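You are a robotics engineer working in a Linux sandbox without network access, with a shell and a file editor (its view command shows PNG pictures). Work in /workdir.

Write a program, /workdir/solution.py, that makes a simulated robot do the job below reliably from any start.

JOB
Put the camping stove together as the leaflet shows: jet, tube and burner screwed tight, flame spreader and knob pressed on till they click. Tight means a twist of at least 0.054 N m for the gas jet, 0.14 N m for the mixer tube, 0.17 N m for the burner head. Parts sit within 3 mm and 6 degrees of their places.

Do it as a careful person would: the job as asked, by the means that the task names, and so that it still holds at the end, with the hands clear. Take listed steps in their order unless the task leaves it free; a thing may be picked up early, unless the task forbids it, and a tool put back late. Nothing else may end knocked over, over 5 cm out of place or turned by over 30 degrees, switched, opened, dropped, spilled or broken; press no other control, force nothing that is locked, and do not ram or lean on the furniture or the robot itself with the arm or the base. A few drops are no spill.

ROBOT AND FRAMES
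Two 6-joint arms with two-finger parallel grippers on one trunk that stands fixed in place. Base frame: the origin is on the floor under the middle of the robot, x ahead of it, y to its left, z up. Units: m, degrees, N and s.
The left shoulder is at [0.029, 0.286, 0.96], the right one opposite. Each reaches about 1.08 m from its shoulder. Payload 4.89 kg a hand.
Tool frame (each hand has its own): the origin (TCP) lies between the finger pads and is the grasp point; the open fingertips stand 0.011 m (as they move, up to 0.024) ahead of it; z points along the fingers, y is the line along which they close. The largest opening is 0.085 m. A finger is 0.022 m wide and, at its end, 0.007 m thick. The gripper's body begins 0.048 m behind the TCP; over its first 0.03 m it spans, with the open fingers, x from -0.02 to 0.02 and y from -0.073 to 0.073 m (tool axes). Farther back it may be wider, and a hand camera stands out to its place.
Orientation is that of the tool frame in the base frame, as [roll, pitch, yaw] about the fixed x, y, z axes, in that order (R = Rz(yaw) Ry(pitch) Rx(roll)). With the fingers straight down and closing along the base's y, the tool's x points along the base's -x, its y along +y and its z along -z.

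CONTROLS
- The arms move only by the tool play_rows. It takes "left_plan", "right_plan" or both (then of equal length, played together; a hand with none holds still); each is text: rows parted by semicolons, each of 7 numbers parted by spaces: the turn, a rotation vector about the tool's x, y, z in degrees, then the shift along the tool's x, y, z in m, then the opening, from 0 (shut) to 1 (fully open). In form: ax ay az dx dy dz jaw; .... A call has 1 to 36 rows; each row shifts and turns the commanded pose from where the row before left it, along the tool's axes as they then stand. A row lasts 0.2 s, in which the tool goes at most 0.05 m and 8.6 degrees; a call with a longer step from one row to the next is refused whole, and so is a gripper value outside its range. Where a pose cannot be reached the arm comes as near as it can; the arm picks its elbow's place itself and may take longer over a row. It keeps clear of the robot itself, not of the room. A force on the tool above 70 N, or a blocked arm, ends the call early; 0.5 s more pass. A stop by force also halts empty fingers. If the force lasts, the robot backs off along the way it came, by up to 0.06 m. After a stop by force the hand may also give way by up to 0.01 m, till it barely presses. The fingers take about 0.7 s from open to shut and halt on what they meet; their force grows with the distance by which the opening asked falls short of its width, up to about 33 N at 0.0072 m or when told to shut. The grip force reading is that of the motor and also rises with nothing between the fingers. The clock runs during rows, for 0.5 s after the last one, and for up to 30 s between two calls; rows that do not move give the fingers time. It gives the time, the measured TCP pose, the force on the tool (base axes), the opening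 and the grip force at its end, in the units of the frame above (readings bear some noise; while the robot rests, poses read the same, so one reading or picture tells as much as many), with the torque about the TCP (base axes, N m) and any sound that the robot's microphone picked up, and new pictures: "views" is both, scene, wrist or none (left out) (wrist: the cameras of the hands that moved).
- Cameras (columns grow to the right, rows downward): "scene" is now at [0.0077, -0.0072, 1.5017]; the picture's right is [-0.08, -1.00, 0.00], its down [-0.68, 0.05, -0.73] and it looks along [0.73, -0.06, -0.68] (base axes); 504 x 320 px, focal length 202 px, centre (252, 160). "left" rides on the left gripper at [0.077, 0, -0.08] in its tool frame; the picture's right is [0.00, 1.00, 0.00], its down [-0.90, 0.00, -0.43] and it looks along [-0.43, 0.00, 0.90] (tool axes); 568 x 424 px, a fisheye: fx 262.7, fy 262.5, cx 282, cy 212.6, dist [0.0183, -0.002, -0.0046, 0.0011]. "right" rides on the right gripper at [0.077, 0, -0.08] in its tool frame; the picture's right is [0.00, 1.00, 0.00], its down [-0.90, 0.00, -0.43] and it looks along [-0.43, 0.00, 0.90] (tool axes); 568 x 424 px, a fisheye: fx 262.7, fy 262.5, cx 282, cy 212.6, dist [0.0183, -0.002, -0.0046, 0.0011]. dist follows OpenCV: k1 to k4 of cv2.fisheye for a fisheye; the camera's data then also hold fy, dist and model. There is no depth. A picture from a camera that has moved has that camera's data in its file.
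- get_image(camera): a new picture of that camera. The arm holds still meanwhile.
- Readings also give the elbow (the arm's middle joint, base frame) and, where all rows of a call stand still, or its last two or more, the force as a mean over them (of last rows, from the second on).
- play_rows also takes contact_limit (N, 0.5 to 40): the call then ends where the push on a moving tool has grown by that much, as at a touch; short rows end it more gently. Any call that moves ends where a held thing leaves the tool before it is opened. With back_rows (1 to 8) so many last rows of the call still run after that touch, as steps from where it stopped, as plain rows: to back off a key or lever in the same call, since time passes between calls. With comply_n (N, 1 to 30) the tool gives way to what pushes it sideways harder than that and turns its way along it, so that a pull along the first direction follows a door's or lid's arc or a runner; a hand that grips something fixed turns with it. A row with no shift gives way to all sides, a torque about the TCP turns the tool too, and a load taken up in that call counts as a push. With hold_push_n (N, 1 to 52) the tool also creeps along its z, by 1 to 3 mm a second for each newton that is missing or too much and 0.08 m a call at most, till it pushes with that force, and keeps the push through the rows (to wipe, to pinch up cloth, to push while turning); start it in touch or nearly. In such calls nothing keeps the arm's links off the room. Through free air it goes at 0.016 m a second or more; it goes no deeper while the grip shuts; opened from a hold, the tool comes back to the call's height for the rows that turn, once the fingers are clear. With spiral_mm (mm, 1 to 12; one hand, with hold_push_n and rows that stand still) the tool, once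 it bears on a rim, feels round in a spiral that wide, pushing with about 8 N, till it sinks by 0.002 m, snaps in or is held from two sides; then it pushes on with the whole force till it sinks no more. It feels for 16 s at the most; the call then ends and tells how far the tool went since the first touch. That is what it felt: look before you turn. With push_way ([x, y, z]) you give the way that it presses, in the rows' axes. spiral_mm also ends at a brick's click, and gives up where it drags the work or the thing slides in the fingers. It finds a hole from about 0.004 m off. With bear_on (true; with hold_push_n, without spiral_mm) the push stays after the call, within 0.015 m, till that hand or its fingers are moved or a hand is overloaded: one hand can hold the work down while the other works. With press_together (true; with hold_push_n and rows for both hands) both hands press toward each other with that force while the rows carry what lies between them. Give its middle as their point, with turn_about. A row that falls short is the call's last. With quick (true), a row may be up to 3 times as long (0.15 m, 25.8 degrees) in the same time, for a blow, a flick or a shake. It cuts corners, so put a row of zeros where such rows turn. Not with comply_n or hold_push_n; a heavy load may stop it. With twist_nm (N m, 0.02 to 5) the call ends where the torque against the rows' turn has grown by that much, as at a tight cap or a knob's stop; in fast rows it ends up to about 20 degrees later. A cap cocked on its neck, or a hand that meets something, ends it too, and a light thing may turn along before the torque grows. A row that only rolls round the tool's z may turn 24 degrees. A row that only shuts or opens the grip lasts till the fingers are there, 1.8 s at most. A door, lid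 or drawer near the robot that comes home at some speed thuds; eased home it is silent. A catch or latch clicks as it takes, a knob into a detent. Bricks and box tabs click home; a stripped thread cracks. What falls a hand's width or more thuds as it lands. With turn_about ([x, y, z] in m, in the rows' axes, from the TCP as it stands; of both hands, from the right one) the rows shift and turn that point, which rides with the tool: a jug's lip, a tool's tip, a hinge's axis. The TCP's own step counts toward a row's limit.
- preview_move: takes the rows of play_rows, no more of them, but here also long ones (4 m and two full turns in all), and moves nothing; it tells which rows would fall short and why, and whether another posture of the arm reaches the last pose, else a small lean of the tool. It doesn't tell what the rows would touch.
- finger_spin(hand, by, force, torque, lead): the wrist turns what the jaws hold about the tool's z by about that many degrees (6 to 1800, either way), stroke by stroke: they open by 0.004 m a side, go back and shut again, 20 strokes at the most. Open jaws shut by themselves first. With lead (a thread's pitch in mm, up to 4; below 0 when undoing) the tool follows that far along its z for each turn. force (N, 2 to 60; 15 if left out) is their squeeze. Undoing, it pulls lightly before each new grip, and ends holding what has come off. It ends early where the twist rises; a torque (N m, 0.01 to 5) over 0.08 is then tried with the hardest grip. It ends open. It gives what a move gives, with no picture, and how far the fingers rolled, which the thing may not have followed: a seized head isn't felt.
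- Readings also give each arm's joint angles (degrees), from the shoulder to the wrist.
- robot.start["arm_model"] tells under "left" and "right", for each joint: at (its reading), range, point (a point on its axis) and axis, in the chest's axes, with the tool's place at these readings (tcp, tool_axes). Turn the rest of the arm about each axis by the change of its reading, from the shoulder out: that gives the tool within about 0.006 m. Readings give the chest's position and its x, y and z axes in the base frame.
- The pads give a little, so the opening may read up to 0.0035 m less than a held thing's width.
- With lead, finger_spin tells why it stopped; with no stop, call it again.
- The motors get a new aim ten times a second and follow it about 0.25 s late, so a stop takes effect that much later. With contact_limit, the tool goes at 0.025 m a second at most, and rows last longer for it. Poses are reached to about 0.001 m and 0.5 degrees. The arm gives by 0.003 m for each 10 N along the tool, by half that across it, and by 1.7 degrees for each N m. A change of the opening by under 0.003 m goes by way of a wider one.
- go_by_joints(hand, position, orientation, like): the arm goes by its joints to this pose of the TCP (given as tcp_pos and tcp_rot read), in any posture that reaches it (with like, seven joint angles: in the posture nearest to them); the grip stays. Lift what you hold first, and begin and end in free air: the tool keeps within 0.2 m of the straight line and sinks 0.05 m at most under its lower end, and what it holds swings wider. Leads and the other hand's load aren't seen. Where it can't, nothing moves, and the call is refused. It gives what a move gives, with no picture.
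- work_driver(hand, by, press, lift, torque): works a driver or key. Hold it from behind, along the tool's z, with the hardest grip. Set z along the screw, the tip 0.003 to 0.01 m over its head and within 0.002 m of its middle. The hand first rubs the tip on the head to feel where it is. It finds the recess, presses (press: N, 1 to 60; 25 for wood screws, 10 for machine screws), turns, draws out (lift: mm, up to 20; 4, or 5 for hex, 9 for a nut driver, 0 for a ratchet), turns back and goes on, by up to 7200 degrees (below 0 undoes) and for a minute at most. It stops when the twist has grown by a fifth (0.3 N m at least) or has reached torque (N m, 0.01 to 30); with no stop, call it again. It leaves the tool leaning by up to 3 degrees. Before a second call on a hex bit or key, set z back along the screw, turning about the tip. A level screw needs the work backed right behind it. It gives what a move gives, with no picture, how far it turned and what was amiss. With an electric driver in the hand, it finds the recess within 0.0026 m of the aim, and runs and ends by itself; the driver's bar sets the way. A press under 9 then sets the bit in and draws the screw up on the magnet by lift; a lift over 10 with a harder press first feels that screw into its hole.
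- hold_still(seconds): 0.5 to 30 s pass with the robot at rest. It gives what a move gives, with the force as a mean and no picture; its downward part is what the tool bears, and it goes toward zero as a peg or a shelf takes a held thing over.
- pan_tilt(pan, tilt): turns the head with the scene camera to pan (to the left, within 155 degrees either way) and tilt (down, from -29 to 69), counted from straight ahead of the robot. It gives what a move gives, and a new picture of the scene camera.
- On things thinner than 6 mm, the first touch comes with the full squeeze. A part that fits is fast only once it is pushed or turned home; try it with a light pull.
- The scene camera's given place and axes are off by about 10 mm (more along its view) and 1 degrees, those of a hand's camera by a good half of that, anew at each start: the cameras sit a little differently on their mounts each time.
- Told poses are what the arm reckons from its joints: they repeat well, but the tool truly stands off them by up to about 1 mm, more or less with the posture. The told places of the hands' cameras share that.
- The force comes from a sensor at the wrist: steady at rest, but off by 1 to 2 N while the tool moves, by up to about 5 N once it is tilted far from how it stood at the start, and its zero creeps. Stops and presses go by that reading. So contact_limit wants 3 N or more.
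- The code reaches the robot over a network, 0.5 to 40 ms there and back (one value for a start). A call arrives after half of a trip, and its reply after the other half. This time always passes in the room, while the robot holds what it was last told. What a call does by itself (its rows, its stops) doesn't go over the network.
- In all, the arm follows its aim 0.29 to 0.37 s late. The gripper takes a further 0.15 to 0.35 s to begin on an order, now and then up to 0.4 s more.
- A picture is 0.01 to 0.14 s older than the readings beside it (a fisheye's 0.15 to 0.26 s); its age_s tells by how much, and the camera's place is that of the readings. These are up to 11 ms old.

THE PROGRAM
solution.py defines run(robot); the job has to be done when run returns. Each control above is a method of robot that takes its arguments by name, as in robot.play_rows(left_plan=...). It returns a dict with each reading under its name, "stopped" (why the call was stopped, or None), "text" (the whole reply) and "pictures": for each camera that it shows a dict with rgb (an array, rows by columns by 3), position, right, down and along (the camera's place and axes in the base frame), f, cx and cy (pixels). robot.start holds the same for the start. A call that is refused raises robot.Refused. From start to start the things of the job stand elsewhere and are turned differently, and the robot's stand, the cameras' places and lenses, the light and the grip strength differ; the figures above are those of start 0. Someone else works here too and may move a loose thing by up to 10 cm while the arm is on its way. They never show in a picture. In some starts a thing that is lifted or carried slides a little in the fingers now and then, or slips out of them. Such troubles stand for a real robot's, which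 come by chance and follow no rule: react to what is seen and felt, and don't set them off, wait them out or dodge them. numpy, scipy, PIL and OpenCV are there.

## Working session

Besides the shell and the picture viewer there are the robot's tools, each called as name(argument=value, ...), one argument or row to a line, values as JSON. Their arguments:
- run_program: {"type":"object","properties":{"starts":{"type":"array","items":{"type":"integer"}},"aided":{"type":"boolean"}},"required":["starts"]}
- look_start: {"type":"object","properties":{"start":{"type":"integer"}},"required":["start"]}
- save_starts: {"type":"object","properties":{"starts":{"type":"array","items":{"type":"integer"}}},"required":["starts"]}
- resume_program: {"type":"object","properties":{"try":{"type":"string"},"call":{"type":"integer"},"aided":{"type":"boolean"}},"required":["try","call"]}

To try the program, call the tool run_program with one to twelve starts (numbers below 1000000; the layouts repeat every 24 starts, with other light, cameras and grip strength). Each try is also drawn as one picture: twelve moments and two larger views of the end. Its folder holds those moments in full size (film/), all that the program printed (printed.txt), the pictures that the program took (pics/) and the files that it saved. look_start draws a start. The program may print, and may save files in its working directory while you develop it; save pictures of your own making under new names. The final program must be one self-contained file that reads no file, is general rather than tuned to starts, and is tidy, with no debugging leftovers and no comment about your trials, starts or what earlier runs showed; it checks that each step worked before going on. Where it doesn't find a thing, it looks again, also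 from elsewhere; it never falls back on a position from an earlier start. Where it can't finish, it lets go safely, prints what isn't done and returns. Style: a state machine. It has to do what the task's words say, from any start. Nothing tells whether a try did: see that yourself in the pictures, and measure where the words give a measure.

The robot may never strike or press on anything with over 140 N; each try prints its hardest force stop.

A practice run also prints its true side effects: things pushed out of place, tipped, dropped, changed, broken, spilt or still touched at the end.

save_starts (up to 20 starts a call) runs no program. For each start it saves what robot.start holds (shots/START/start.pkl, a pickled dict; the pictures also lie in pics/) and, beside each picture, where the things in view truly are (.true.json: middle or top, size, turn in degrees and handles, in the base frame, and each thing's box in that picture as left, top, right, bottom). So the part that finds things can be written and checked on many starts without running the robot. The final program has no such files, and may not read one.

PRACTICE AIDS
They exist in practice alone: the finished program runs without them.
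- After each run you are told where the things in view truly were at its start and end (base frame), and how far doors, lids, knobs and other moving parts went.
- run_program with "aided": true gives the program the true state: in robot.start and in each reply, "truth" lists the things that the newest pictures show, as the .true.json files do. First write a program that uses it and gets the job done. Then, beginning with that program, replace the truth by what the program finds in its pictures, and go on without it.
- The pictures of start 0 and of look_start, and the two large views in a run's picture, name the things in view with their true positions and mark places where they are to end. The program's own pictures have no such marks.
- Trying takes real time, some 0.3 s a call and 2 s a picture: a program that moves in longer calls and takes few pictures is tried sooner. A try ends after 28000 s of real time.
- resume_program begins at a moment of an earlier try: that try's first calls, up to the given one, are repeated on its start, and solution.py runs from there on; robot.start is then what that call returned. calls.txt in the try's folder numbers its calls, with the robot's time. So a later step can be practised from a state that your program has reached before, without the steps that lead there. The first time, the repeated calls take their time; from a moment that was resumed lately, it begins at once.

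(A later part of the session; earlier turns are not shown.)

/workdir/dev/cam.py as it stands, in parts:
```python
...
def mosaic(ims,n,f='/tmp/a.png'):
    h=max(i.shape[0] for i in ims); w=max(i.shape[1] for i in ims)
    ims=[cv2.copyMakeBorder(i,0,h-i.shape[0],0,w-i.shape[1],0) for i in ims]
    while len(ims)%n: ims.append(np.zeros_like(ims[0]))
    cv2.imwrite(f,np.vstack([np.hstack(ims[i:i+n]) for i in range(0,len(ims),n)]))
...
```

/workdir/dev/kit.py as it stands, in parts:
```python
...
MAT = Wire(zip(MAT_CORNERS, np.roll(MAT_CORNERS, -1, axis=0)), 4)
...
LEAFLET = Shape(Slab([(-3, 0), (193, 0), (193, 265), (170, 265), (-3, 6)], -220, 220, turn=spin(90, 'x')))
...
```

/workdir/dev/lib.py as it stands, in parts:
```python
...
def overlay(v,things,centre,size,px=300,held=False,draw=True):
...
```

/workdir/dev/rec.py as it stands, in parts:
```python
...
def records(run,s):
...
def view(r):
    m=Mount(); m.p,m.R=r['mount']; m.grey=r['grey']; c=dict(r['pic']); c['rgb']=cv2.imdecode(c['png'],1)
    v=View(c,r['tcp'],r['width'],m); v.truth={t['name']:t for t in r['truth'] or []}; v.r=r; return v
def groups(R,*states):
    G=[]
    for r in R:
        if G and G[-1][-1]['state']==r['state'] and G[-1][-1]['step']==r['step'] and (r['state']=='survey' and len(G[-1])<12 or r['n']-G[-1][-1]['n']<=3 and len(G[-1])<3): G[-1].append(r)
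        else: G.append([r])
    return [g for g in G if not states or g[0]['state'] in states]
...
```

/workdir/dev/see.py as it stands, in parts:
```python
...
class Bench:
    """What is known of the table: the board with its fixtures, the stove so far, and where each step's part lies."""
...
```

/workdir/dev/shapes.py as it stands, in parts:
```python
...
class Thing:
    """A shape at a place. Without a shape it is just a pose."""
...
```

```bash
cd /workdir/dev; cat kit.py motion.py; cat rec.py
```

```text
# ---------------------------------------------------------------- the gripper and the kit (drawn in mm)

FULL_OPENING = 0.0852


def finger_reach(width):
    """How far the fingertips stand ahead of the TCP at this opening."""
    return np.sqrt(0.05715 ** 2 - (width / 2 - 0.0053) ** 2) - 0.0324


@cache
def gripper_pieces(opening):
    """Two fingers and their two linkages, at an opening in mm."""
    half, tip = opening / 2, finger_reach(opening * MM) / MM
    finger = [(half, tip), (half + 7, tip), (half + 13, tip - 8), (half + 13, tip - 38), (half, tip - 38)]
    links = [(half - 2, tip - 34), (half + 32, tip - 42), (half + 32, tip - 58), (55, -80), (0, -80), (0, -60)]
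    flat = np.array([[0, 0, 1], [1, 0, 0], [0, 1, 0]])
    return [Shape(Slab(np.multiply(outline, (side, 1)), -thick, thick, turn=flat))
            for outline, thick in ((finger, 11), (links, 19.5)) for side in (1, -1)]


WRIST = Shape(rod(39, -190, -100), Slab(box(-31, 31, -37, 37), -100, -79),
              Slab(box(30, 100, -18, 18), -125, -84), Slab(box(-55, -30, -25, 25), -123, -83))
OPEN_FINGERS = Wire([(np.multiply(a, (1, side, 1)), np.multiply(b, (1, side, 1))) for side in (1, -1) for a, b in [
    ((11, 40, 7.8), (11, 48, 7.8)), ((11, 44.1, 6), (11, 44.1, -22)), ((11, 49.1, 6), (11, 49.1, 1)),
    ((-11, 42.9, 5), (-11, 42.9, -22)), ((7, 42.6, 10.6), (-7, 42.6, 10.6))]], 0.5)

BOARD_THICKNESS, BOARD_HALF, MAT_HALF = 0.011, np.array([0.13, 0.25]), np.array([0.126, 0.246])
MAT_CORNERS = lifted(np.array(box(-1, 1, -1, 1)) * MAT_HALF / MM, 0)
MAT = Wire(zip(MAT_CORNERS, np.roll(MAT_CORNERS, -1, axis=0)), 4)
PEGS = Shape(ring(2.6, 7.1, 0, 11.2, at=(0, 205, 0)), rod(6.9, 0, 8.2, at=(0, 130, 0)),
             rod(6.9, 0, 8.2, at=(-75, -110, 0)), ring(2.7, 8.1, 0, 11.2, at=(-75, -175, 0)))
HOLDER_PLACES = np.array([(45, -110, 0), (45, -162, 0), (45, -214, 0)])
HOLDERS = Shape(*[Slab(box(-9.8, 9.8, -5.8, 5.8), 0, 17.3, box(-6.6, 6.6, -2, 2), at=at) for at in HOLDER_PLACES])
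LEAFLET = Shape(Slab([(-3, 0), (193, 0), (193, 265), (170, 265), (-3, 6)], -220, 220, turn=spin(90, 'x')))
BASE = Shape(
    Spun([(0, 0), (24.9, 0), (24.9, 14.7), (9.6, 15), (9.6, 29), (7.2, 31.5), (7.2, 37.6), (3.1, 37.6), (3.1, 28), (0, 28)]),
    *[Slab(box(15, 75.7, -8.6, 8.6), 3.3, 9.8, turn=spin(a)) for a in (0, 120, 240)],
    *[Slab(box(48.2, 67.8, -5.7, 5.7), 9, 30.7, box(51.6, 64.4, -1.6, 1.6), turn=spin(a)) for a in (0, 120, 240)],
    rod(4.7, 20, 72, at=(0, 0, 10), turn=spin(-90, 'y')), Slab(box(-87.1, -68.8, -9, 9), 2, 18),
    rod(4.1, 5, 30, at=(-78, 0, 10), turn=spin(90, 'x')), rod(2.6, 17, 34, at=(-78, 0, 0)))


class Part(Shape):
    """A part of the stove, standing on the origin.

    The pads take it at `width` less `squeeze`, between the heights of `band`. `usual` is the score that a good
    picture of it earns, and `lying` the tilt at which it rests on its side.
    """

    def __init__(self, name, material, solid, width, band, usual, lying=90, squeeze=7.5):
        super().__init__(solid)
        self.name, self.material, self.usual, self.lying = name, material, usual, lying
        self.round = isinstance(solid, Spun)
        self.width, self.band, self.squeeze = width * MM, np.array(band) * MM, squeeze * MM
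        self.outline = solid.outlines[0] * MM
        self.radius, self.height = self.outline.max(axis=0)
        self.middle = self.height / 2 * UP
        self.span = np.linalg.norm(self.outline - (0, self.height / 2), axis=1).max()

    def drop(self, axes):
        """How far the lowest point lies under the middle, for these directions of the axis."""
        r, z = self.outline.T
        return np.max(np.hypot(axes[..., :1], axes[..., 1:2]) * r - axes[..., 2:] * (z - self.height / 2), axis=-1)

    def posed(self, middle, axis):
        return Thing(self, middle - self.height / 2 * axis, axes_along(axis))


DISH = Part('priming dish', 'brass', Spun([(10.35, 0.3), (23.9, 0.8), (24.1, 8.6), (21.85, 8.6), (22.1, 1.6), (10.35, 1.9)]),
            width=48, band=(1.5, 8.6), usual=0.75, lying=75)
WICK = Part('wick ring', 'white', ring(10.4, 18.2, 0, 9), width=36.6, band=(1.5, 9), usual=0.72, squeeze=5)
JET = Part('gas jet', 'brass', Spun([(0, 0.5), (2.8, 0.5), (2.8, 6), (6.4, 6), (6.4, 15), (3.6, 16.5), (3, 18), (0, 18.5)]),
           width=12.6, band=(7, 15.5), usual=0.5)
TUBE = Part('mixer tube', 'steel', Spun([(7.8, 0), (14, 0), (14, 2.8), (10.85, 2.8), (10.9, 30.6), (7.9, 34.5), (7.3, 45.7),
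                                         (4.85, 45.7), (4.85, 29), (7.8, 25)]), width=22, band=(16, 30), usual=0.37, lying=96)
COLLAR = Part('air collar', 'red', Spun([(11.25, 0.4), (14.5, 0), (14.5, 13), (11.25, 12.6)]), width=29.6, band=(3, 13), usual=0.78)
GUARD = Part('wind guard', 'black', Spun([(8.4, 0.4), (16, 0.6), (23, 3.3), (28.7, 7.7), (28.7, 17.2), (27.3, 17.4), (27.3, 9),
                                          (21.5, 4.6), (15, 2.1), (8.4, 1.1)]), width=57.2, band=(7.7, 17.2), usual=0.69, lying=65)
BURNER = Part('burner head', 'brass', Spun([(7, 0), (12, 0), (12.3, 7), (18.4, 15), (18.3, 29.3), (2.9, 28.6), (2.9, 20), (7, 12)]),
              width=37, band=(17, 29), usual=0.58)
SPREADER = Part('flame spreader', 'steel', Spun([(0, 0), (2.6, 0), (2.6, 9), (5.5, 9), (5.5, 11.7), (15, 11.7), (15, 19.5), (0, 22)]),
                width=30, band=(11.7, 19.5), usual=0.45)
KNOB = Part('valve knob', 'blue', Spun([(3, 1), (12.5, 1), (12.7, 15), (7, 17.2), (0, 17.7), (0, 11), (3, 11)]),
            width=25.4, band=(5, 15), usual=0.6)
PLATE = Slab([(-6, 0), (6, 0), (6, 77), (8, 83), (34, 99), (34, 108), (-10, 108), (-10, 25.5), (-6, 23)], -1.5, 1.5, turn=spin(90, 'x'))
SUPPORT = Part('pot support', 'steel', PLATE, width=3, band=(88, 106), usual=0.3)
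FALLEN_SUPPORT = Part('pot support', 'steel', PLATE, width=16, band=(15, 65), usual=0.5)


@dataclass(frozen=True)
class Step:
    """One step of the leaflet. Heights are those of the part's foot over the base's, in mm."""

    part: Part
    seat: float         # where it ends
    loose: float        # where it rests before it is screwed or pressed home
    stuck: float        # the lowest that it gets while it is off its place
    rim: float          # the highest that it may touch
    usual: float        # the score that a good picture of it earns there
    twist: float = 0    # N m to tighten it with, well over what is asked
    clicks: bool = False
    out: float = 0      # mm from the post ...
    way: float = 0      # ... in this direction

    def place(self, height):
        """The part in the base's frame."""
        return Thing(self.part, (self.out * heading(self.way) + height * UP) * MM, spin(self.way + 180))


THREAD_TURN = 1080
STEPS = (
    Step(DISH, 15.3, 15.3, stuck=24, rim=38, usual=0.6),
    Step(WICK, 17.5, 23.5, stuck=29, rim=38, usual=0.52),
    Step(JET, 32, 34, stuck=37.6, rim=38, usual=0.26, twist=0.11),
    Step(TUBE, 30, 33, stuck=40, rim=51, usual=0.29, twist=0.23),
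    Step(COLLAR, 33, 33, stuck=42, rim=77, usual=0.45),
    Step(GUARD, 62.5, 63.5, stuck=72, rim=80, usual=0.62),
    Step(BURNER, 64.3, 67, stuck=73, rim=78, usual=0.58, twist=0.28),
    Step(SPREADER, 85, 86, stuck=92, rim=95, usual=0.5, clicks=True),
    Step(KNOB, 23, 24, stuck=32, rim=35, usual=0.55, clicks=True, out=78, way=180),
    *(Step(SUPPORT, 11, 11, stuck=26, rim=36, usual=0.07, out=58, way=way) for way in (0, 120, 240)))


@cache
def stove_shape(steps):
    """The base with these steps done. Parts that keep some play lend no edges."""
    solids = {step: step.part.solids[0].placed(step.place(step.seat)) for step in steps}
    return Shape(*BASE.solids, *(solids[step] for step in steps if step.twist),
                 covers=[solids[step] for step in steps if not step.twist])


# ---------------------------------------------------------------- arms

class Arm:
    """One arm: what it can reach, its moves in the base frame, and its camera."""

    UPPER_AND_FOREARM, WRIST_LINK, WRIST_TO_TCP, WRIST_OFFSET = 0.8168, 0.1002, 0.2419, 0.134
    MOST_ROLL = 173

    def __init__(self, robot, name):
        self.robot, self.name, self.mount = robot, name, Mount()
        self.sign = 1 if name == 'left' else -1
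        self.shoulder = np.add(robot.start['chest position'], robot.start['arm_model'][name]['point'][0])
        self.home = self.posed(np.array([0.47, 0.39 * self.sign, 1.0]), -UP, 0)
        self.reply, self.heard = robot.start, ''
        self.offset = np.zeros(3)   # from where the arm reckons its tool to where it is
        self.opening, self.aim = FULL_OPENING, self.pose()

    def read(self, what):
        return np.array(self.reply[f'{self.name}_{what}'])

    def pose(self):
        return pose(self.read('tcp_pos') + self.offset, Rotation.from_euler('xyz', self.read('tcp_rot'), degrees=True).as_matrix())

    def wrist(self, p, z):
        """The wrist's middle, the heading of the plane in which the arm folds, and the way of the link between."""
        middle = p - self.WRIST_TO_TCP * z
        out = middle - self.shoulder
        plane = bearing(out) + self.sign * np.degrees(np.arcsin(np.minimum(self.WRIST_OFFSET / np.hypot(out[..., 0], out[..., 1]), 1)))
        return middle, plane, unit(np.cross(z, heading(plane + 90)))

    def wrist_joints(self, at):
        """The three joints of the wrist; the last is at the forearm's end."""
        middle, plane, link = self.wrist(at.p, at.axis)
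        knee = middle - self.WRIST_LINK * link
        return np.array([middle, knee, knee + self.sign * self.WRIST_OFFSET * heading(plane + 90)])

    def slack(self, at):
        """How much farther the arm could stretch at a pose."""
        middle, plane, link = self.wrist(at.p, at.axis)
        out = middle - self.WRIST_LINK * link - self.shoulder
        return self.UPPER_AND_FOREARM - np.hypot(dot(out, heading(plane)), out[..., 2])

    def roll(self, at):
        link = self.wrist(at.p, at.axis)[2]
        return np.degrees(np.arctan2(dot(at.R[..., 1], link), -dot(at.R[..., 0], link)))

    def posed(self, p, z, roll):
        """The pose with the TCP at p, the fingers along z and the wrist at this roll."""
        link, angle = self.wrist(p, z)[2], np.radians(roll)[..., None]
        x = -np.cos(angle) * link - np.sin(angle) * np.cross(z, link)
        z = np.broadcast_to(z, x.shape)
        return pose(np.broadcast_to(p, x.shape), np.stack([x, np.cross(z, x), z], axis=-1))

    def between(self, start, end, share):
        return self.posed(start.p + (end.p - start.p) * share, unit(start.axis + (end.axis - start.axis) * share),
                          self.roll(start) + (self.roll(end) - self.roll(start)) * share)

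    def line(self, start, end, step):
        """Poses from start to end that are no more than a row apart."""
        turn = abs(self.roll(end) - self.roll(start)) + angle_between(start.axis, end.axis)
        count = max(int(np.linalg.norm(end.p - start.p) / step + turn / 12), 1)
        while True:
            poses = [self.between(start, end, k / count) for k in range(count + 1)]
            if all(np.linalg.norm(turn_of(a.R.T @ b.R)) < 8.3 and np.linalg.norm(b.p - a.p) < 1.2 * step for a, b in zip(poses, poses[1:])):
                return poses[1:]
            count += 1

    def follow(self, poses, rest=1, opening=None, **options):
        """Steps through closely spaced poses, perhaps opening on the way; tells whether a touch or a twist stopped it."""
        rows = []
        for count, at in enumerate([*poses, *[None] * rest]):
            self.opening = opening if opening and count >= len(poses) // 3 else self.opening
            step = self.aim.see(at or self.aim)
            rows.append(' '.join(f'{v:.6f}' for v in (*turn_of(step.R), *step.p, np.clip(self.opening / FULL_OPENING, 0, 1))))
            self.aim = at or self.aim
        for first in range(0, len(rows), 36):
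            self.reply = self.robot.play_rows(**{self.name + '_plan': ';'.join(rows[first:first + 36])}, **options)
            self.heard += ''.join(line for line in self.reply['text'].split('\n') if 'heard' in line)
            stopped = self.reply['stopped'] or next((words for words in ('out of reach', 'leant on') if words in self.reply['text']), None)
            if stopped:
                self.aim = self.pose()
                if 'as was asked' not in stopped and 'amount asked' not in stopped:
                    raise Trouble(f'{self.name} arm: {stopped}')
                return True
        if np.linalg.norm(self.pose().p - self.aim.p) > 0.002:
            self.aim = self.pose()
        return False

    def move(self, goal, step=0.035, **options):
        return self.follow(self.line(self.aim, goal, step), **options)

    def settle(self, goal, point=np.zeros(3)):
        """Goes to a pose, and mends the aim till a point of the tool is just over its place."""
        self.move(goal, step=0.008, rest=2)
        for _ in range(3):
            miss = goal.world(point) - self.pose().world(point)
            if np.linalg.norm(miss[:2]) < 0.3 * MM:
                break
            self.follow([self.aim.moved(0.8 * miss)], rest=2)

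    def feel(self, goal, force=5):
        """Creeps to a pose, or till it touches something."""
        self.move(goal, step=0.004, rest=0, contact_limit=force)

    def swing(self, degrees, centre, rest=0, **options):
        """Carries the tool clockwise round an upright line."""
        count = int(abs(degrees) / 8.4) + 1
        return self.follow([self.aim.moved(turn=-UP * degrees * (k + 1) / count, about=centre) for k in range(count)], rest, **options)

    def pushing(self, force):
        """The options that keep up a push straight down."""
        return dict(hold_push_n=force, push_way=list(-UP @ self.aim.R))

    def twist(self, centre):
        """The torque on the tool about an upright line, against a clockwise turn."""
        return (self.read('wrist_torque') + np.cross(self.pose().p - centre, self.read('wrist_force')))[2]

    def grip(self, opening):
        self.opening = opening
        self.follow([])

    def holds(self, part):
        return self.opening + 1.2 * MM < self.read('width') < part.width + 3 * MM

    def release(self, opening, pressed):
        """Eases off a push, and opens."""
        self.follow([self.aim.moved(pressed * UP)], rest=0)
        self.grip(opening)
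        self.aim = self.pose()

    def look(self):
        picture = self.robot.get_image(camera=self.name)['pictures'][self.name]
        return View(picture, self.pose().p, float(self.read('width')), self.mount)

    def look_round(self, rolls):
        views = []
        for roll in rolls:
            turn = roll - self.roll(self.aim)
            count = int(abs(turn) / 22) + 1
            self.follow([self.aim.moved(turn=self.aim.axis * turn * (k + 1) / count) for k in range(count)], rest=3)
            views.append(self.look())
        return views


def first_sight(views, arms):
    """Finds the board, and by it how the cameras sit and how far each arm is off; gives the bench."""
    board = find_board(views)
    if not board:
        raise Trouble('the board is not to be seen')
    leeway = {board: [0.03, 0.03, 1e-4, FIXED, FIXED, 0.1], **{arm.mount: [0.012] * 6 for arm in arms}}
    adjust(leeway, [(view, board, False) for view in views], (30, 20, 12, 8, 5, 3))
    for view in views:
        view.unmask()
    own = {arm: [view for view in views if view.mount is arm.mount] for arm in arms}
    mats = {arm: calibrate(own[arm], board) for arm in arms}
    board = Thing(MAT, np.mean([mat.p for mat in mats.values()], axis=0), spin(np.mean([bearing(mat.R[:, 0]) for mat in mats.values()])))
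    for arm in arms:
        arm.offset = board.p - mats[arm].p
        for hand in (arm.aim, *(view.hand for view in own[arm])):
            hand.p = hand.p + arm.offset
    return Bench(board, find_leaflet(views, board))
from lib import *
def records(run,s):
    out=[]
    with open(f'/workdir/runs/{run:03d}_start{s}/views.pkl','rb') as f:
        while True:
            try: out.append(pickle.load(f))
            except EOFError: break
    last={r['hand']:r for r in out if r['board']}
    for r in out:
        r['run']=(run,s)
        if not r['board'] and r['hand'] in last: r['mount'],r['grey']=last[r['hand']]['mount'],last[r['hand']]['grey']
    return out
def view(r):
    m=Mount(); m.p,m.R=r['mount']; m.grey=r['grey']; c=dict(r['pic']); c['rgb']=cv2.imdecode(c['png'],1)
    v=View(c,r['tcp'],r['width'],m); v.truth={t['name']:t for t in r['truth'] or []}; v.r=r; return v
def groups(R,*states):
    G=[]
    for r in R:
        if G and G[-1][-1]['state']==r['state'] and G[-1][-1]['step']==r['step'] and (r['state']=='survey' and len(G[-1])<12 or r['n']-G[-1][-1]['n']<=3 and len(G[-1])<3): G[-1].append(r)
        else: G.append([r])
    return [g for g in G if not states or g[0]['state'] in states]
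def bench_at(r):
    b=Bench(Thing(MAT,*r['board']),Thing(LEAFLET,*r['leaflet'])); b.done=STEPS[:r['step']]
    b.stove=r['stove'] and Thing(stove_shape(b.done),*r['stove']); b.loose={STEPS[k]:Thing(STEPS[k].part,*t) for k,t in r['loose'].items()}; return b
def held_of(r): return r['held'] and Thing(STEPS[r['step']].part,*r['held'])
def true_stove(V):
    for v in V:
        t=v.truth.get('stove base')
        if t: return np.array(t['centre'][:2])+.006*heading(t['yaw']+90)[:2],t['yaw']+90
RUNS=[(19,19)]+[(20,s) for s in(0,1,3,7,11,16)]
EXTRA=[]
def fallen(s,run=22):
    R=records(run,s); G={}
    for r in R: G.setdefault(r['state'],[]).append(r)
    T=[eval(l) for l in open(f'/workdir/runs/{run:03d}_start{s}/log.txt') if l.startswith('{')]
    return G,T
```

```bash
cd /workdir/dev; awk '{ if (match($0,/#[0-9]+/)) n=substr($0,RSTART+1,RLENGTH-1)+0 } n>=118 && n<=150' /workdir/runs/023_start14/log.txt | cut -c1-220
```

```text
  #118 R 272.5 n23  p=0.4691,-0.3894,1.0005 r=-179.8,0.1,164.7 F=-0.4,0.4,-1.1 Tz=-0.01 w=0.085  
@inspect #118 pot support left
  #119 L 278.6 n26  p=0.8268,0.268,0.8166 r=-179.9,-0.4,58.6 F=-0.5,0.2,0.0 Tz=0.0 w=0.085  
  #120 L 280.1 n4  p=0.8268,0.2681,0.8166 r=-179.9,-0.4,58.6 F=-0.5,-0.2,0.0 Tz=0.02 w=0.085  
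  #122 L 282.6 n9  p=0.8267,0.2683,0.8167 r=179.7,-0.1,178.7 F=-0.1,0.3,0.0 Tz=0.01 w=0.085  
  #124 L 285.1 n9  p=0.8266,0.2684,0.8169 r=179.9,0.1,-61.2 F=-0.1,-0.1,-0.5 Tz=0.01 w=0.085  
  refit True [827.03 269.38 749.94] tilt 99 score 0.64 sh 0.46 ([0.838, 0.268, 0.75], 99)
  plan left c4.9 tilt 44/55 roll -62/-48 open 28/28 held [28.16 -2.   47.22] to 120
@pick #125 pot support left
  #126 L 292.0 n15  p=0.824,0.2687,0.8059 r=179.6,-43.5,-100.0 F=-2.1,-1.0,2.9 Tz=0.16 w=0.0284  
  still True 0.40 shown 0.63
  #128 L 293.4 n3  p=0.824,0.2686,0.7988 r=179.6,-43.5,-100.0 F=-2.6,-1.2,3.2 Tz=0.23 w=0.0284  
  #129 L 294.6 n3  p=0.8248,0.2693,0.799 r=179.6,-43.5,-100.0 F=-2.3,-1.1,3.0 Tz=0.19 w=0.0284  
  #130 L 296.7 n7 cont=7 p=0.8249,0.2692,0.7709 r=179.6,-43.5,-100.0 F=-2.5,-0.8,3.8 Tz=0.22 w=0.0284  
  #131 L 297.6 n1 cont=4 p=0.8242,0.2694,0.7677 r=179.7,-43.6,-100.1 F=-2.2,-0.2,5.4 Tz=0.19 w=0.0284  
  #132 L 298.8 n1  p=0.8247,0.2692,0.7676 r=179.8,-43.5,-100.1 F=-1.0,1.1,5.7 Tz=0.21 w=0.0158  
  #133 L 300.5 n5  p=0.8242,0.2684,0.8021 r=179.7,-43.6,-100.1 F=-2.0,-1.0,1.8 Tz=0.13 w=0.0158  
@insert #133 pot support left
  #134 L 308.5 n36  p=0.7435,0.0701,0.8412 r=133.8,-17.5,98.1 F=-2.8,-0.9,-3.5 Tz=0.06 w=0.0158  
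  #135 L 311.2 n10  p=0.7322,0.0419,0.8468 r=137.0,-39.0,85.9 F=-2.8,-0.7,-3.8 Tz=-0.01 w=0.0158  
  #137 L 316.6 n23  p=0.7333,0.0427,0.8481 r=179.4,55.4,-150.5 F=-2.5,-1.0,-3.5 Tz=0.05 w=0.0158  
  SLID [ 0.5  -0.04 -0.17] [-0.02 -0.44  0.05] now [756.3   39.26 852.55] 1 [[0.756, 0.04, 0.852], 2]
  stove [781.24   0.14 752.18] yaw 0.3 share 0.34 ([0.774, 0.0, 0.77], -90.0)
  #139 L 319.1 n3  p=0.735,0.043,0.8404 r=179.8,54.7,-149.8 F=-3.3,-0.9,-3.5 Tz=0.0 w=0.0158  
  #140 L 321.3 n7 cont=5 p=0.7357,0.0431,0.8129 r=179.9,54.8,-149.7 F=-2.1,-1.2,-2.7 Tz=0.07 w=0.0158 stopped in row 7 (left hand): TOUCH 
  LOWER pot support offset [0. 0. 0.] miss [0.61 0.05 0.06] push [ 1.2 -0.3  0.8] aimed 12.0
  #141 L 322.1 n1  p=0.7357,0.0431,0.8132 r=179.8,54.7,-149.8 F=-3.2,-1.3,-5.1 Tz=0.04 w=0.0158  
  #142 L 323.4 n1  p=0.7358,0.0431,0.8133 r=179.8,54.8,-149.8 F=-3.3,-1.0,-3.0 Tz=0.01 w=0.0281  
  #143 L 324.9 n4  p=0.7351,0.0432,0.8489 r=179.8,54.7,-149.8 F=-2.9,-1.1,-3.2 Tz=0.02 w=0.0281  
@check #143 pot support left
  #144 L 329.7 n20  p=0.7505,0.05,0.9016 r=-179.7,0.2,-78.4 F=0.4,0.1,-0.7 Tz=0.0 w=0.0853  
  #145 L 331.2 n4  p=0.7505,0.05,0.9016 r=-179.7,0.2,-78.4 F=0.4,0.2,-0.3 Tz=0.01 w=0.0853  
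  #147 L 333.7 n9  p=0.7507,0.0499,0.9015 r=-179.9,0.2,161.4 F=0.0,0.1,-0.6 Tz=0.0 w=0.0853  
  #149 L 336.2 n9  p=0.7508,0.0501,0.9017 r=-179.9,-0.2,41.5 F=0.3,0.3,-0.5 Tz=0.01 w=0.0853  
TROUBLE check the stove is not where it was
@recover #150 pot support left
```

```bash
cd /workdir/dev; cat f3.py; cat view.py | sed -n 60,157p; cat lib.py; cat e10.py; grep -n -E "refit False|TROUBLE|^@survey|found|loose" /workdir/runs/023_start17/log.txt | cut -c1-220 | head -30
```

```text
from rec import *
def st(t,V,b):
    f,sh=fitted(t,V,[0.5*MM]*3+[0.04]*3,(8,5,3,2,2))
    tries=[fitted(t.moved(turn=t.R[:,0]*a),V,[0.4*MM]*3+[0.03]*3,(3,2,2)) for a in (-4,-2,0,2,4)]; g,s2=max(tries,key=lambda x:x[1])
    return '%.2f/%.2f/%.2f'%(sh,s2,score(g,V,b.board))
if sys.argv[1]=='0':
  for s in (5,6,9,10,12,14):
    G,T=fallen(s); b=bench_at(G['after'][0]); line=f'{s}'
    for key in ('survey','after'):
        V=[view(r) for r in G[key]]; line+=' '+key
        for p in HOLDER_PLACES:
            t=b.board.carry(Thing(SUPPORT,p*MM)); W=best_views(V,t.middle,6); line+=' '+st(t,W,b)
            if key=='survey' and p[1]==-162: line+=' (rev '+st(t.moved(turn=180*UP),W,b)+')'
    print(line,flush=True)
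else:
  for run,s in [(21,s) for s in (3,7,26,28,32,46)]+[(20,1),(20,11)]:
    line=f'{s}'
    for g in groups(records(run,s),'inspect'):
        if g[0]['step']<9: continue
        b=bench_at(g[0]); V=[view(r) for r in g]; line+=f" #{g[0]['n']} "+st(b.loose[STEPS[g[0]['step']]],V,b)
    print(line,flush=True)
    def eye(self):
        return self.hand.world(self.mount.p)

    def project(self, points):
        q = (points - self.eye) @ (self.hand.R @ self.mount.R)
        off = np.hypot(q[..., 0], q[..., 1]) + 1e-12
        angle = np.minimum(np.arctan2(off, q[..., 2]), 1.5)
        return self.centre + self.focal * q[..., :2] * (angle * np.polyval(self.bend, angle ** 2) / off)[..., None]

    def tone(self, uv):
        """Colours relative to the grey of the board."""
        return (sample(self.rgb, uv) + 3) / self.mount.grey

    def shows(self, points, held=False):
        return sample(self.frame if held else self.free, self.project(points)) > 0

    def trace(self, points, tangents):
        """For model edges: their pixels, how these shift with them (per metre), and their run in the picture."""
        uv = self.project(points)
        slope = np.stack([self.project(points + 1e-5 * e) - uv for e in np.eye(3)], axis=-1) / 1e-5
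        return uv, slope, unit(np.einsum('nij,nj->ni', slope, tangents))

    def find_edges(self, points, tangents, reach, wood=False):
        """For model edges: how far across them (pixels) the picture has one, how clearly, and pixels per metre."""
        uv, slope, run = self.trace(points, tangents)
        across = run[:, ::-1] * (1, -1)
        steps = np.arange(-reach - 1, reach + 1.01, 0.5)
        strip = uv[:, None, None] + steps[:, None, None] * across[:, None, None] + np.array([[-1], [0], [1]]) * run[:, None, None]
        line = self.tone(strip).mean(axis=2)
        if wood:
            rise = np.maximum(warmth(line[:, :-2]) - warmth(line[:, 2:]), 0)
        else:
            rise = np.linalg.norm(line[:, 2:] - line[:, :-2], axis=-1) / (line[:, 1:-1].mean(axis=-1) + 0.3)
        before, here, after = rise[:, :-2], rise[:, 1:-1], rise[:, 2:]
        clear = here ** 2 / (here ** 2 + 0.06 ** 2) * (here >= before) * (here > after)
        best = np.argmax(np.sqrt(here) * clear * np.exp(-(steps[2:-2] / reach) ** 2), axis=1)
        before, here, after, clear = (a[np.arange(len(uv)), best] for a in (before, here, after, clear))
        offset = steps[2:-2][best] + 0.25 * np.clip((after - before) / (2 * here - before - after + 1e-9), -1, 1)
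        return offset, clear, np.einsum('ni,nij->nj', across, slope)


def adjust(leeway, sights, reaches):
    """Moves things and camera mounts till the model's edges lie on those of the pictures; gives the share that do.

    `leeway` tells for each thing or mount that may move how far it may be off (3 shifts, 3 turns).
    `sights` are (view, thing, held) triples: a held thing's place is in the tool frame.
    """
    slots = {thing: slice(6 * k, 6 * k + 6) for k, thing in enumerate(leeway)}
    stiffness = np.concatenate([1 / np.square(v) for v in leeway.values()])
    moved, models = np.zeros(len(stiffness)), []
    for view, thing, held in sights:
        eye = thing.local(view.mount.p if held else view.eye)
        models.append(thing.shape.edges(eye, 1.5 * np.linalg.norm(eye) / view.focal[0]))
    for reach in reaches:
        blocks = []
        for (view, thing, held), (points, tangents) in zip(sights, models):
            frame = view.hand if held else Thing(None)
            arms, points = points @ thing.R.T, frame.world(thing.world(points))
            offset, clear, slope = view.find_edges(points, tangents @ (frame.R @ thing.R).T, reach, thing.shape is MAT)
            rows = np.zeros((len(points), len(moved)))
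            if thing in slots:
                rows[:, slots[thing]] = np.hstack([slope @ frame.R, np.cross(arms, slope @ frame.R)])
            if view.mount in slots:
                rows[:, slots[view.mount]] = -np.hstack([slope @ view.hand.R, np.cross(points - view.eye, slope) @ view.hand.R])
            shown = view.shows(points, held)
            blocks.append((rows[shown], offset[shown], clear[shown]))
        rows, offset, clear = map(np.concatenate, zip(*blocks))
        step = np.zeros(len(moved))
        for _ in range(4):
            weight = clear / (1 + ((offset - rows @ step) / (0.15 * reach + 0.25)) ** 2) ** 2
            step = np.linalg.solve(rows.T * weight @ rows + np.diag(stiffness), rows.T @ (weight * offset) - stiffness * moved)
        moved += step
        for thing, slot in slots.items():
            after = thing.moved(step[slot][:3], np.degrees(step[slot][3:]))
            thing.p, thing.R = after.p, after.R
    return weight.sum() / (len(weight) + 20)


def fitted(thing, views, leeway, reaches, held=False):
    """A thing moved to where the views show it, and the share of its edges that they bear out."""
    thing = thing.moved()
    return thing, adjust({thing: leeway}, [(view, thing, held) for view in views], reaches)


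def slid(thing, views, reach, turn):
    """A thing shifted over level ground, and turned there, to where most of its edges lie on those of the pictures."""
    moves = np.mgrid[-reach:reach:21j, -reach:reach:21j, -turn:turn:19j].reshape(3, -1)
    total = np.zeros(moves.shape[1])
    for view in views:
        points, tangents = thing.shape.edges(thing.local(view.eye), 3 * MM)
        uv, slope, run = view.trace(thing.world(points), tangents @ thing.R.T)
        slope[..., 2] = np.einsum('nij,nj->ni', slope, np.cross(np.radians(UP), points @ thing.R.T))
        edges = cv2.GaussianBlur(grain((view.rgb + 3) / view.mount.grey) * view.free[..., None], (0, 0), 0.8)
        found = sample(edges, uv[:, None] + np.swapaxes(slope @ moves, 1, 2))
        twice = (run @ (1j, 1)) ** 2
        total += twice.real @ found[..., 0] + twice.imag @ found[..., 1]
    x, y, degrees = moves[:, total.argmax()]
    return thing.moved((x, y, 0), degrees * UP)
import pickle,glob,sys,time
for _f in 'head shapes kit view see motion'.split()+[f for f in ('plan','job') if glob.glob(f'/workdir/dev/{f}.py')]:
    exec(compile(open(f'/workdir/dev/{_f}.py').read(),_f+'.py','exec'))
import cam
from cam import mosaic
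np.set_printoptions(precision=2,suppress=True,linewidth=220)
def load(s,cal=None,only=None):
    d=cam.data(s); mounts={h:Mount() for h in('left','right')}
    if cal:
        for h,(p,R) in pickle.load(open(f'/workdir/dev/ref/{cal}{s}.pkl','rb'))['mounts'].items(): mounts[h].p,mounts[h].R=p,R; mounts[h].grey=pickle.load(open(f'/workdir/dev/ref/a{s}.pkl','rb'))['grey'][h]
    V=[]
    for c in d['shots']:
        if only and c['tag'] not in only: continue
        v=View(c,c['tcp'][0],round(c['width'],3),mounts[c['hand']]); v.tag=c['tag']; v.truth={t['name']:t for t in c['truth']}; v.name=c['hand']; V.append(v)
    return V,mounts,d['truth']
def overlay(v,things,centre,size,px=300,held=False,draw=True):
    centre=v.hand.world(centre) if held else np.array(centre)
    d=unit(centre-v.eye); ex=unit(np.cross(d,v.hand.R[:,0]*-1)); ey=np.cross(d,ex); D=np.linalg.norm(centre-v.eye)
    g=(np.arange(px)+.5)/px*size-size/2
    P=centre+g[None,:,None]*ex+g[:,None,None]*ey
    m=(cv2.remap(v.rgb,v.project(P).astype(np.float32),None,cv2.INTER_CUBIC)/v.mount.grey.mean())[:,:,::-1]
    m=np.ascontiguousarray(np.clip(np.maximum(m,0)**.75*140,0,255).astype(np.uint8))
    for t in things if draw else []:
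        W=t.world(t.shape.edges(t.local(v.mount.p if held else v.eye),size/px*5)[0])
        if held: W=v.hand.world(W)
        q=W-v.eye; q=q*(D/(q@d))[:,None]
        for x,y in np.c_[q@ex,q@ey]/size*px+px/2: cv2.circle(m,(int(x),int(y)),0,(255,0,255),-1); m[int(y):int(y)+2,int(x):int(x)+1]=(255,0,255) if 0<x<px and 0<y<px else m[int(y):int(y)+2,int(x):int(x)+1]
    return m
class Dims:
    """accumulates edge residuals per model element"""
    def __init__(s): s.g={}
    def add(s,v,t,held=False,reach=2):
        eye=t.local(v.mount.p if held else v.eye); gap=1.5*np.linalg.norm(eye)/262; L=[]
        if isinstance(t.shape,Wire):
            P,Tn=t.shape.points,t.shape.tangents; cut=np.where((np.linalg.norm(np.diff(P,axis=0),axis=1)>1.3*np.median(np.linalg.norm(np.diff(P,axis=0),axis=1)))|(np.abs(np.diff(Tn,axis=0)).sum(1)>.01))[0]+1
            for p,tn in zip(np.split(P,cut),np.split(Tn,cut)):
                B=np.array([e for e in np.eye(3) if abs(e@tn[0])<.8][:2]); L.append((('line',tuple((p.mean(0)*1000).round(1)),'d'+''.join('xyz'[np.argmax(b)] for b in B)),p,tn,np.broadcast_to(B,(len(p),2,3))))
        else:
            for k,so in enumerate(t.shape.solids):
                for p,tn in so.edges((eye/MM-so.at)@so.turn,gap/MM):
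                    if isinstance(so,Spun):
                        rad=unit(p*[1,1,0]); B=np.stack([rad,0*rad+UP],1); r=np.hypot(p[:,0],p[:,1])
                        if np.ptp(p[:,2])<1e-6 and np.ptp(r)<1e-6 and len(p)>=8: key=(k,'circ',round(r[0],2),round(p[0,2],2))
                        else: key=(k,'sil',round(r.mean(),2),round(p[:,2].mean(),2))
                    else:
                        n1=unit(np.cross(tn[0],UP)) if abs(tn[0,2])<.5 else np.array([1.,0,0]); n2=UP if abs(tn[0,2])<.5 else np.array([0,1.,0])
                        n1=n1*np.sign(n1[np.argmax(np.abs(n1))]); B=np.broadcast_to([n1,n2],(len(p),2,3)); key=(k,'line',tuple(p.mean(0).round(1).tolist()),'d'+'xyz'[np.argmax(np.abs(n1))]+'xyz'[np.argmax(n2)])
                    L.append((key,(p@so.turn.T+so.at)*MM,tn@so.turn.T,B@so.turn.T))
        keys=[l[0] for l in L]; ids=np.concatenate([[i]*len(l[1]) for i,l in enumerate(L)]); P,Tn,B=[np.concatenate([l[j] for l in L]) for j in(1,2,3)]
        if not isinstance(t.shape,Wire):
            ok=~t.shape.hides(P,eye)&(np.abs(np.sum(unit(eye-P)*Tn,1))<.95); P,Tn,B,ids=P[ok],Tn[ok],B[ok],ids[ok]
        R=v.hand.R@t.R if held else t.R; W=v.hand.world(t.world(P)) if held else t.world(P)
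        off,cl,sl=v.find_edges(W,Tn@R.T,reach,v.frame if held else v.free,t.shape is MAT); seen=sample(v.frame if held else v.free,v.project(W))>.99
        J=np.einsum('nkj,nj->nk',B,sl@R)*MM
        for i in np.unique(ids[seen]): m=(ids==i)&seen; s.g.setdefault(keys[i],[]).append(np.c_[J[m],off[m],cl[m]])
    def show(s,least=100,merge=lambda k:k):
        G={}
        for k,a in s.g.items(): G.setdefault(merge(k),[]).extend(a)
        for k in sorted(G,key=str):
            a=np.vstack(G[k]); x=np.zeros(2)
            if len(a)<least: continue
            for _ in range(15):
                w=a[:,3]/(1+((a[:,2]-a[:,:2]@x)/.6)**2)**2; H=a[:,:2].T*w@a[:,:2]; x=np.linalg.solve(H+np.eye(2)*w.sum()*.004,a[:,:2].T@(w*a[:,2]))
            print(str(k).replace('np.float64',''),'n',len(a),'d',x,'q',round(w.mean(),2))
def cal(s,name): return pickle.load(open(f'/workdir/dev/ref/{name}{s}.pkl','rb'))


def run(robot):
    """drops two supports, then does the supports' steps only"""
    global STEPS
    j=Job(Spy(robot)); j.begin(); j.survey(); b=j.bench
    rng=np.random.default_rng(int(abs(robot.start['left_tcp_pos'][0]*1e5+robot.start['right_tcp_pos'][1]*1e6)))
    b.fixtures+=[t for t in b.loose.values() if t.shape.round]; b.loose={k:t for k,t in b.loose.items() if not t.shape.round}
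    STEPS=STEPS[-3:]; keep=Job.step; Job.step=property(lambda s:s.now); before=dict(b.loose)
    for k,step in enumerate(STEPS[:2]):
        j.now=step; NOW['state']='drop'; thing=b.loose[step]; t=b.terrain(step); j.move=None
        spots=b.board.world(lifted(np.c_[rng.uniform(-.1,.1,400),rng.uniform(-.22,.22,400)],0)); spots=spots[spots[:,0]<.9]
        ringo=np.vstack([r*heading(np.arange(0,360,10)) for r in (.01,.02,.03,.04,.05,.06)])
        busy=(t.ample[t.cells(spots[:,None]+ringo)]>b.board.p[2]+.006).mean(1)
        for spot in spots[np.argsort(busy+rng.uniform(0,.1,len(busy)))]:
            spot[2]=t.ample[t.cells(spot)]
            j.move=plan_move(thing,[Thing(SUPPORT,spot,spin(rng.uniform(0,360))@spin(rng.uniform(-6,6),'x'))],j.arms,t,j.arm)
            if j.move: break
        j.take_turn(j.move.arm); j.moves=99
        try:
            j.pick(); j.go(hover(j.move.put.at)); j.arm.move(j.move.put.at); j.held=None; j.arm.grip(.05); j.arm.move(hover(j.arm.aim,1.5))
        except j.troubles as e: log('TROUBLE',e); j.held=None; j.arm.grip(.05)
        b.loose[step]=j.move.put.thing
    Job.step=keep; j.moves=0; j.touched=False; j.begin=j.survey; j.run(); log('END')
4:@survey #2  left
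23:  found [874.64 -50.19 750.65] ring[828 230 744]t0 uard[950  74 759]t0 knob[ 728 -159  747]t0 llar[745 -58 757]t0 head[ 849 -224  764]t0 dish[729  33 750]t17 ader[ 828 -355  749]t0 tube[752 242 763]t0  jet[814 123 759
53:@survey #57 pot support right
125:  refit False [ 919.48 -264.22  804.65] tilt 0 score 0.44 sh 0.12 ([0.932, -0.265, 0.805], 1)
126:TROUBLE inspect the pot support is no longer where it was
131:@survey #135 pot support right
264:  refit False [ 919.48 -264.22  804.65] tilt 0 score 0.25 sh 0.10 ([0.934, -0.262, 0.805], 3)
265:TROUBLE inspect the pot support is no longer where it was
270:@survey #266 pot support right
305:  refit False [ 919.48 -264.22  804.65] tilt 0 score 0.24 sh 0.08 ([0.934, -0.262, 0.805], 3)
306:TROUBLE inspect the pot support is no longer where it was
311:@survey #313 pot support right
347:  refit False [1032.77  190.51  753.76] tilt 76 score -0.01 sh 0.07 ([0.861, -0.011, 0.816], 2)
348:TROUBLE inspect the pot support is no longer where it was
353:@survey #361 pot support left
```

```bash
cd /workdir/dev; export OMP_NUM_THREADS=1 OPENBLAS_NUM_THREADS=1; cat > f7.py <<'E'
from rec import *
R=records(23,17); ims=[]
for g in groups(R,'inspect'):
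    if g[-1]['n'] in (125,256,303):
        V=[view(r) for r in g]; b=Bench(Thing(MAT,*g[0]['board']),Thing(LEAFLET,*g[0]['leaflet'])); t=b.holders[2]
        print([ (k,np.round(v['centre'],4),v.get('tilt'),v.get('yaw')) for k,v in V[0].truth.items() if 'support' in k],t.p)
        ims+=[overlay(v,[t],t.middle,.16,400) for v in V]
mosaic(ims,3)
E
python f7.py
```

```text
Traceback (most recent call last):
  File "/workdir/dev/f7.py", line 8, in <module>
    mosaic(ims,3)
    ~~~~~~^^^^^^^
  File "/workdir/dev/cam.py", line 43, in mosaic
    h=max(i.shape[0] for i in ims); w=max(i.shape[1] for i in ims)
ValueError: max() iterable argument is empty
```

View /tmp/a.png

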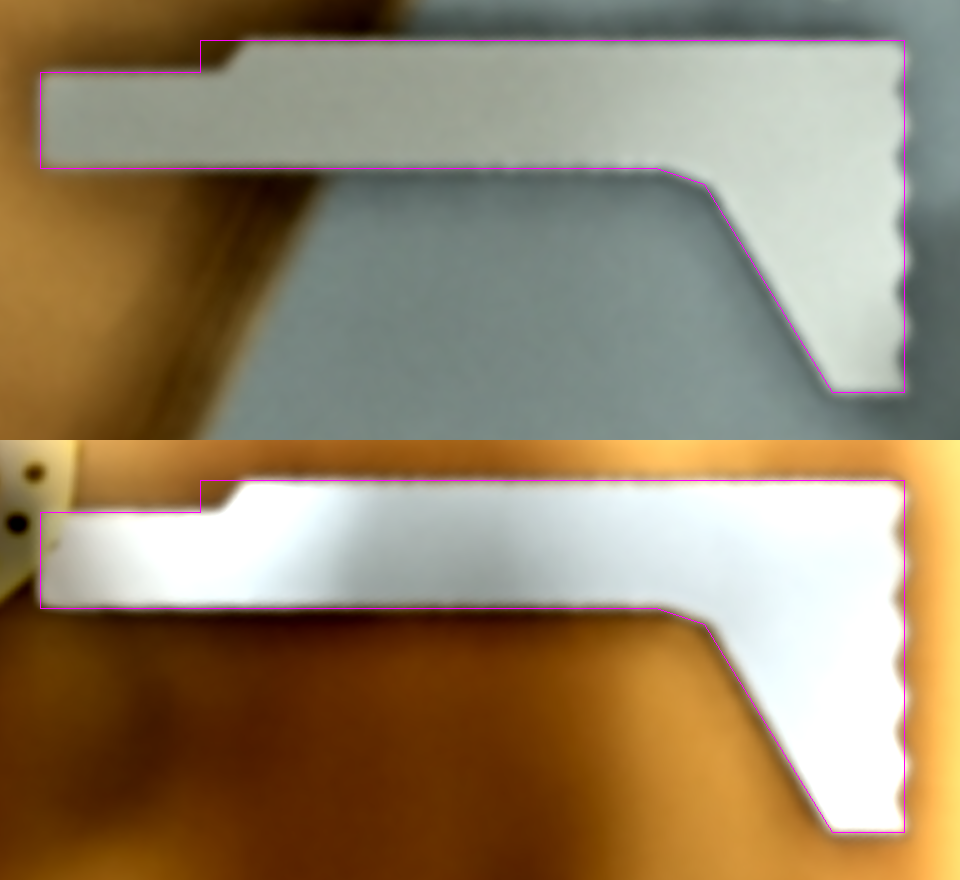

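```bash
cd /workdir/dev; export OMP_NUM_THREADS=1 OPENBLAS_NUM_THREADS=1; sed -i "s/if g\[-1\]\['n'\] in (125,256,303)/if min(abs(g[-1]['n']-k) for k in (125,256))<3/" f7.py; python f7.py
```

```text
Traceback (most recent call last):
  File "/workdir/dev/f7.py", line 8, in <module>
    mosaic(ims,3)
    ~~~~~~^^^^^^^
  File "/workdir/dev/cam.py", line 43, in mosaic
    h=max(i.shape[0] for i in ims); w=max(i.shape[1] for i in ims)
ValueError: max() iterable argument is empty
```

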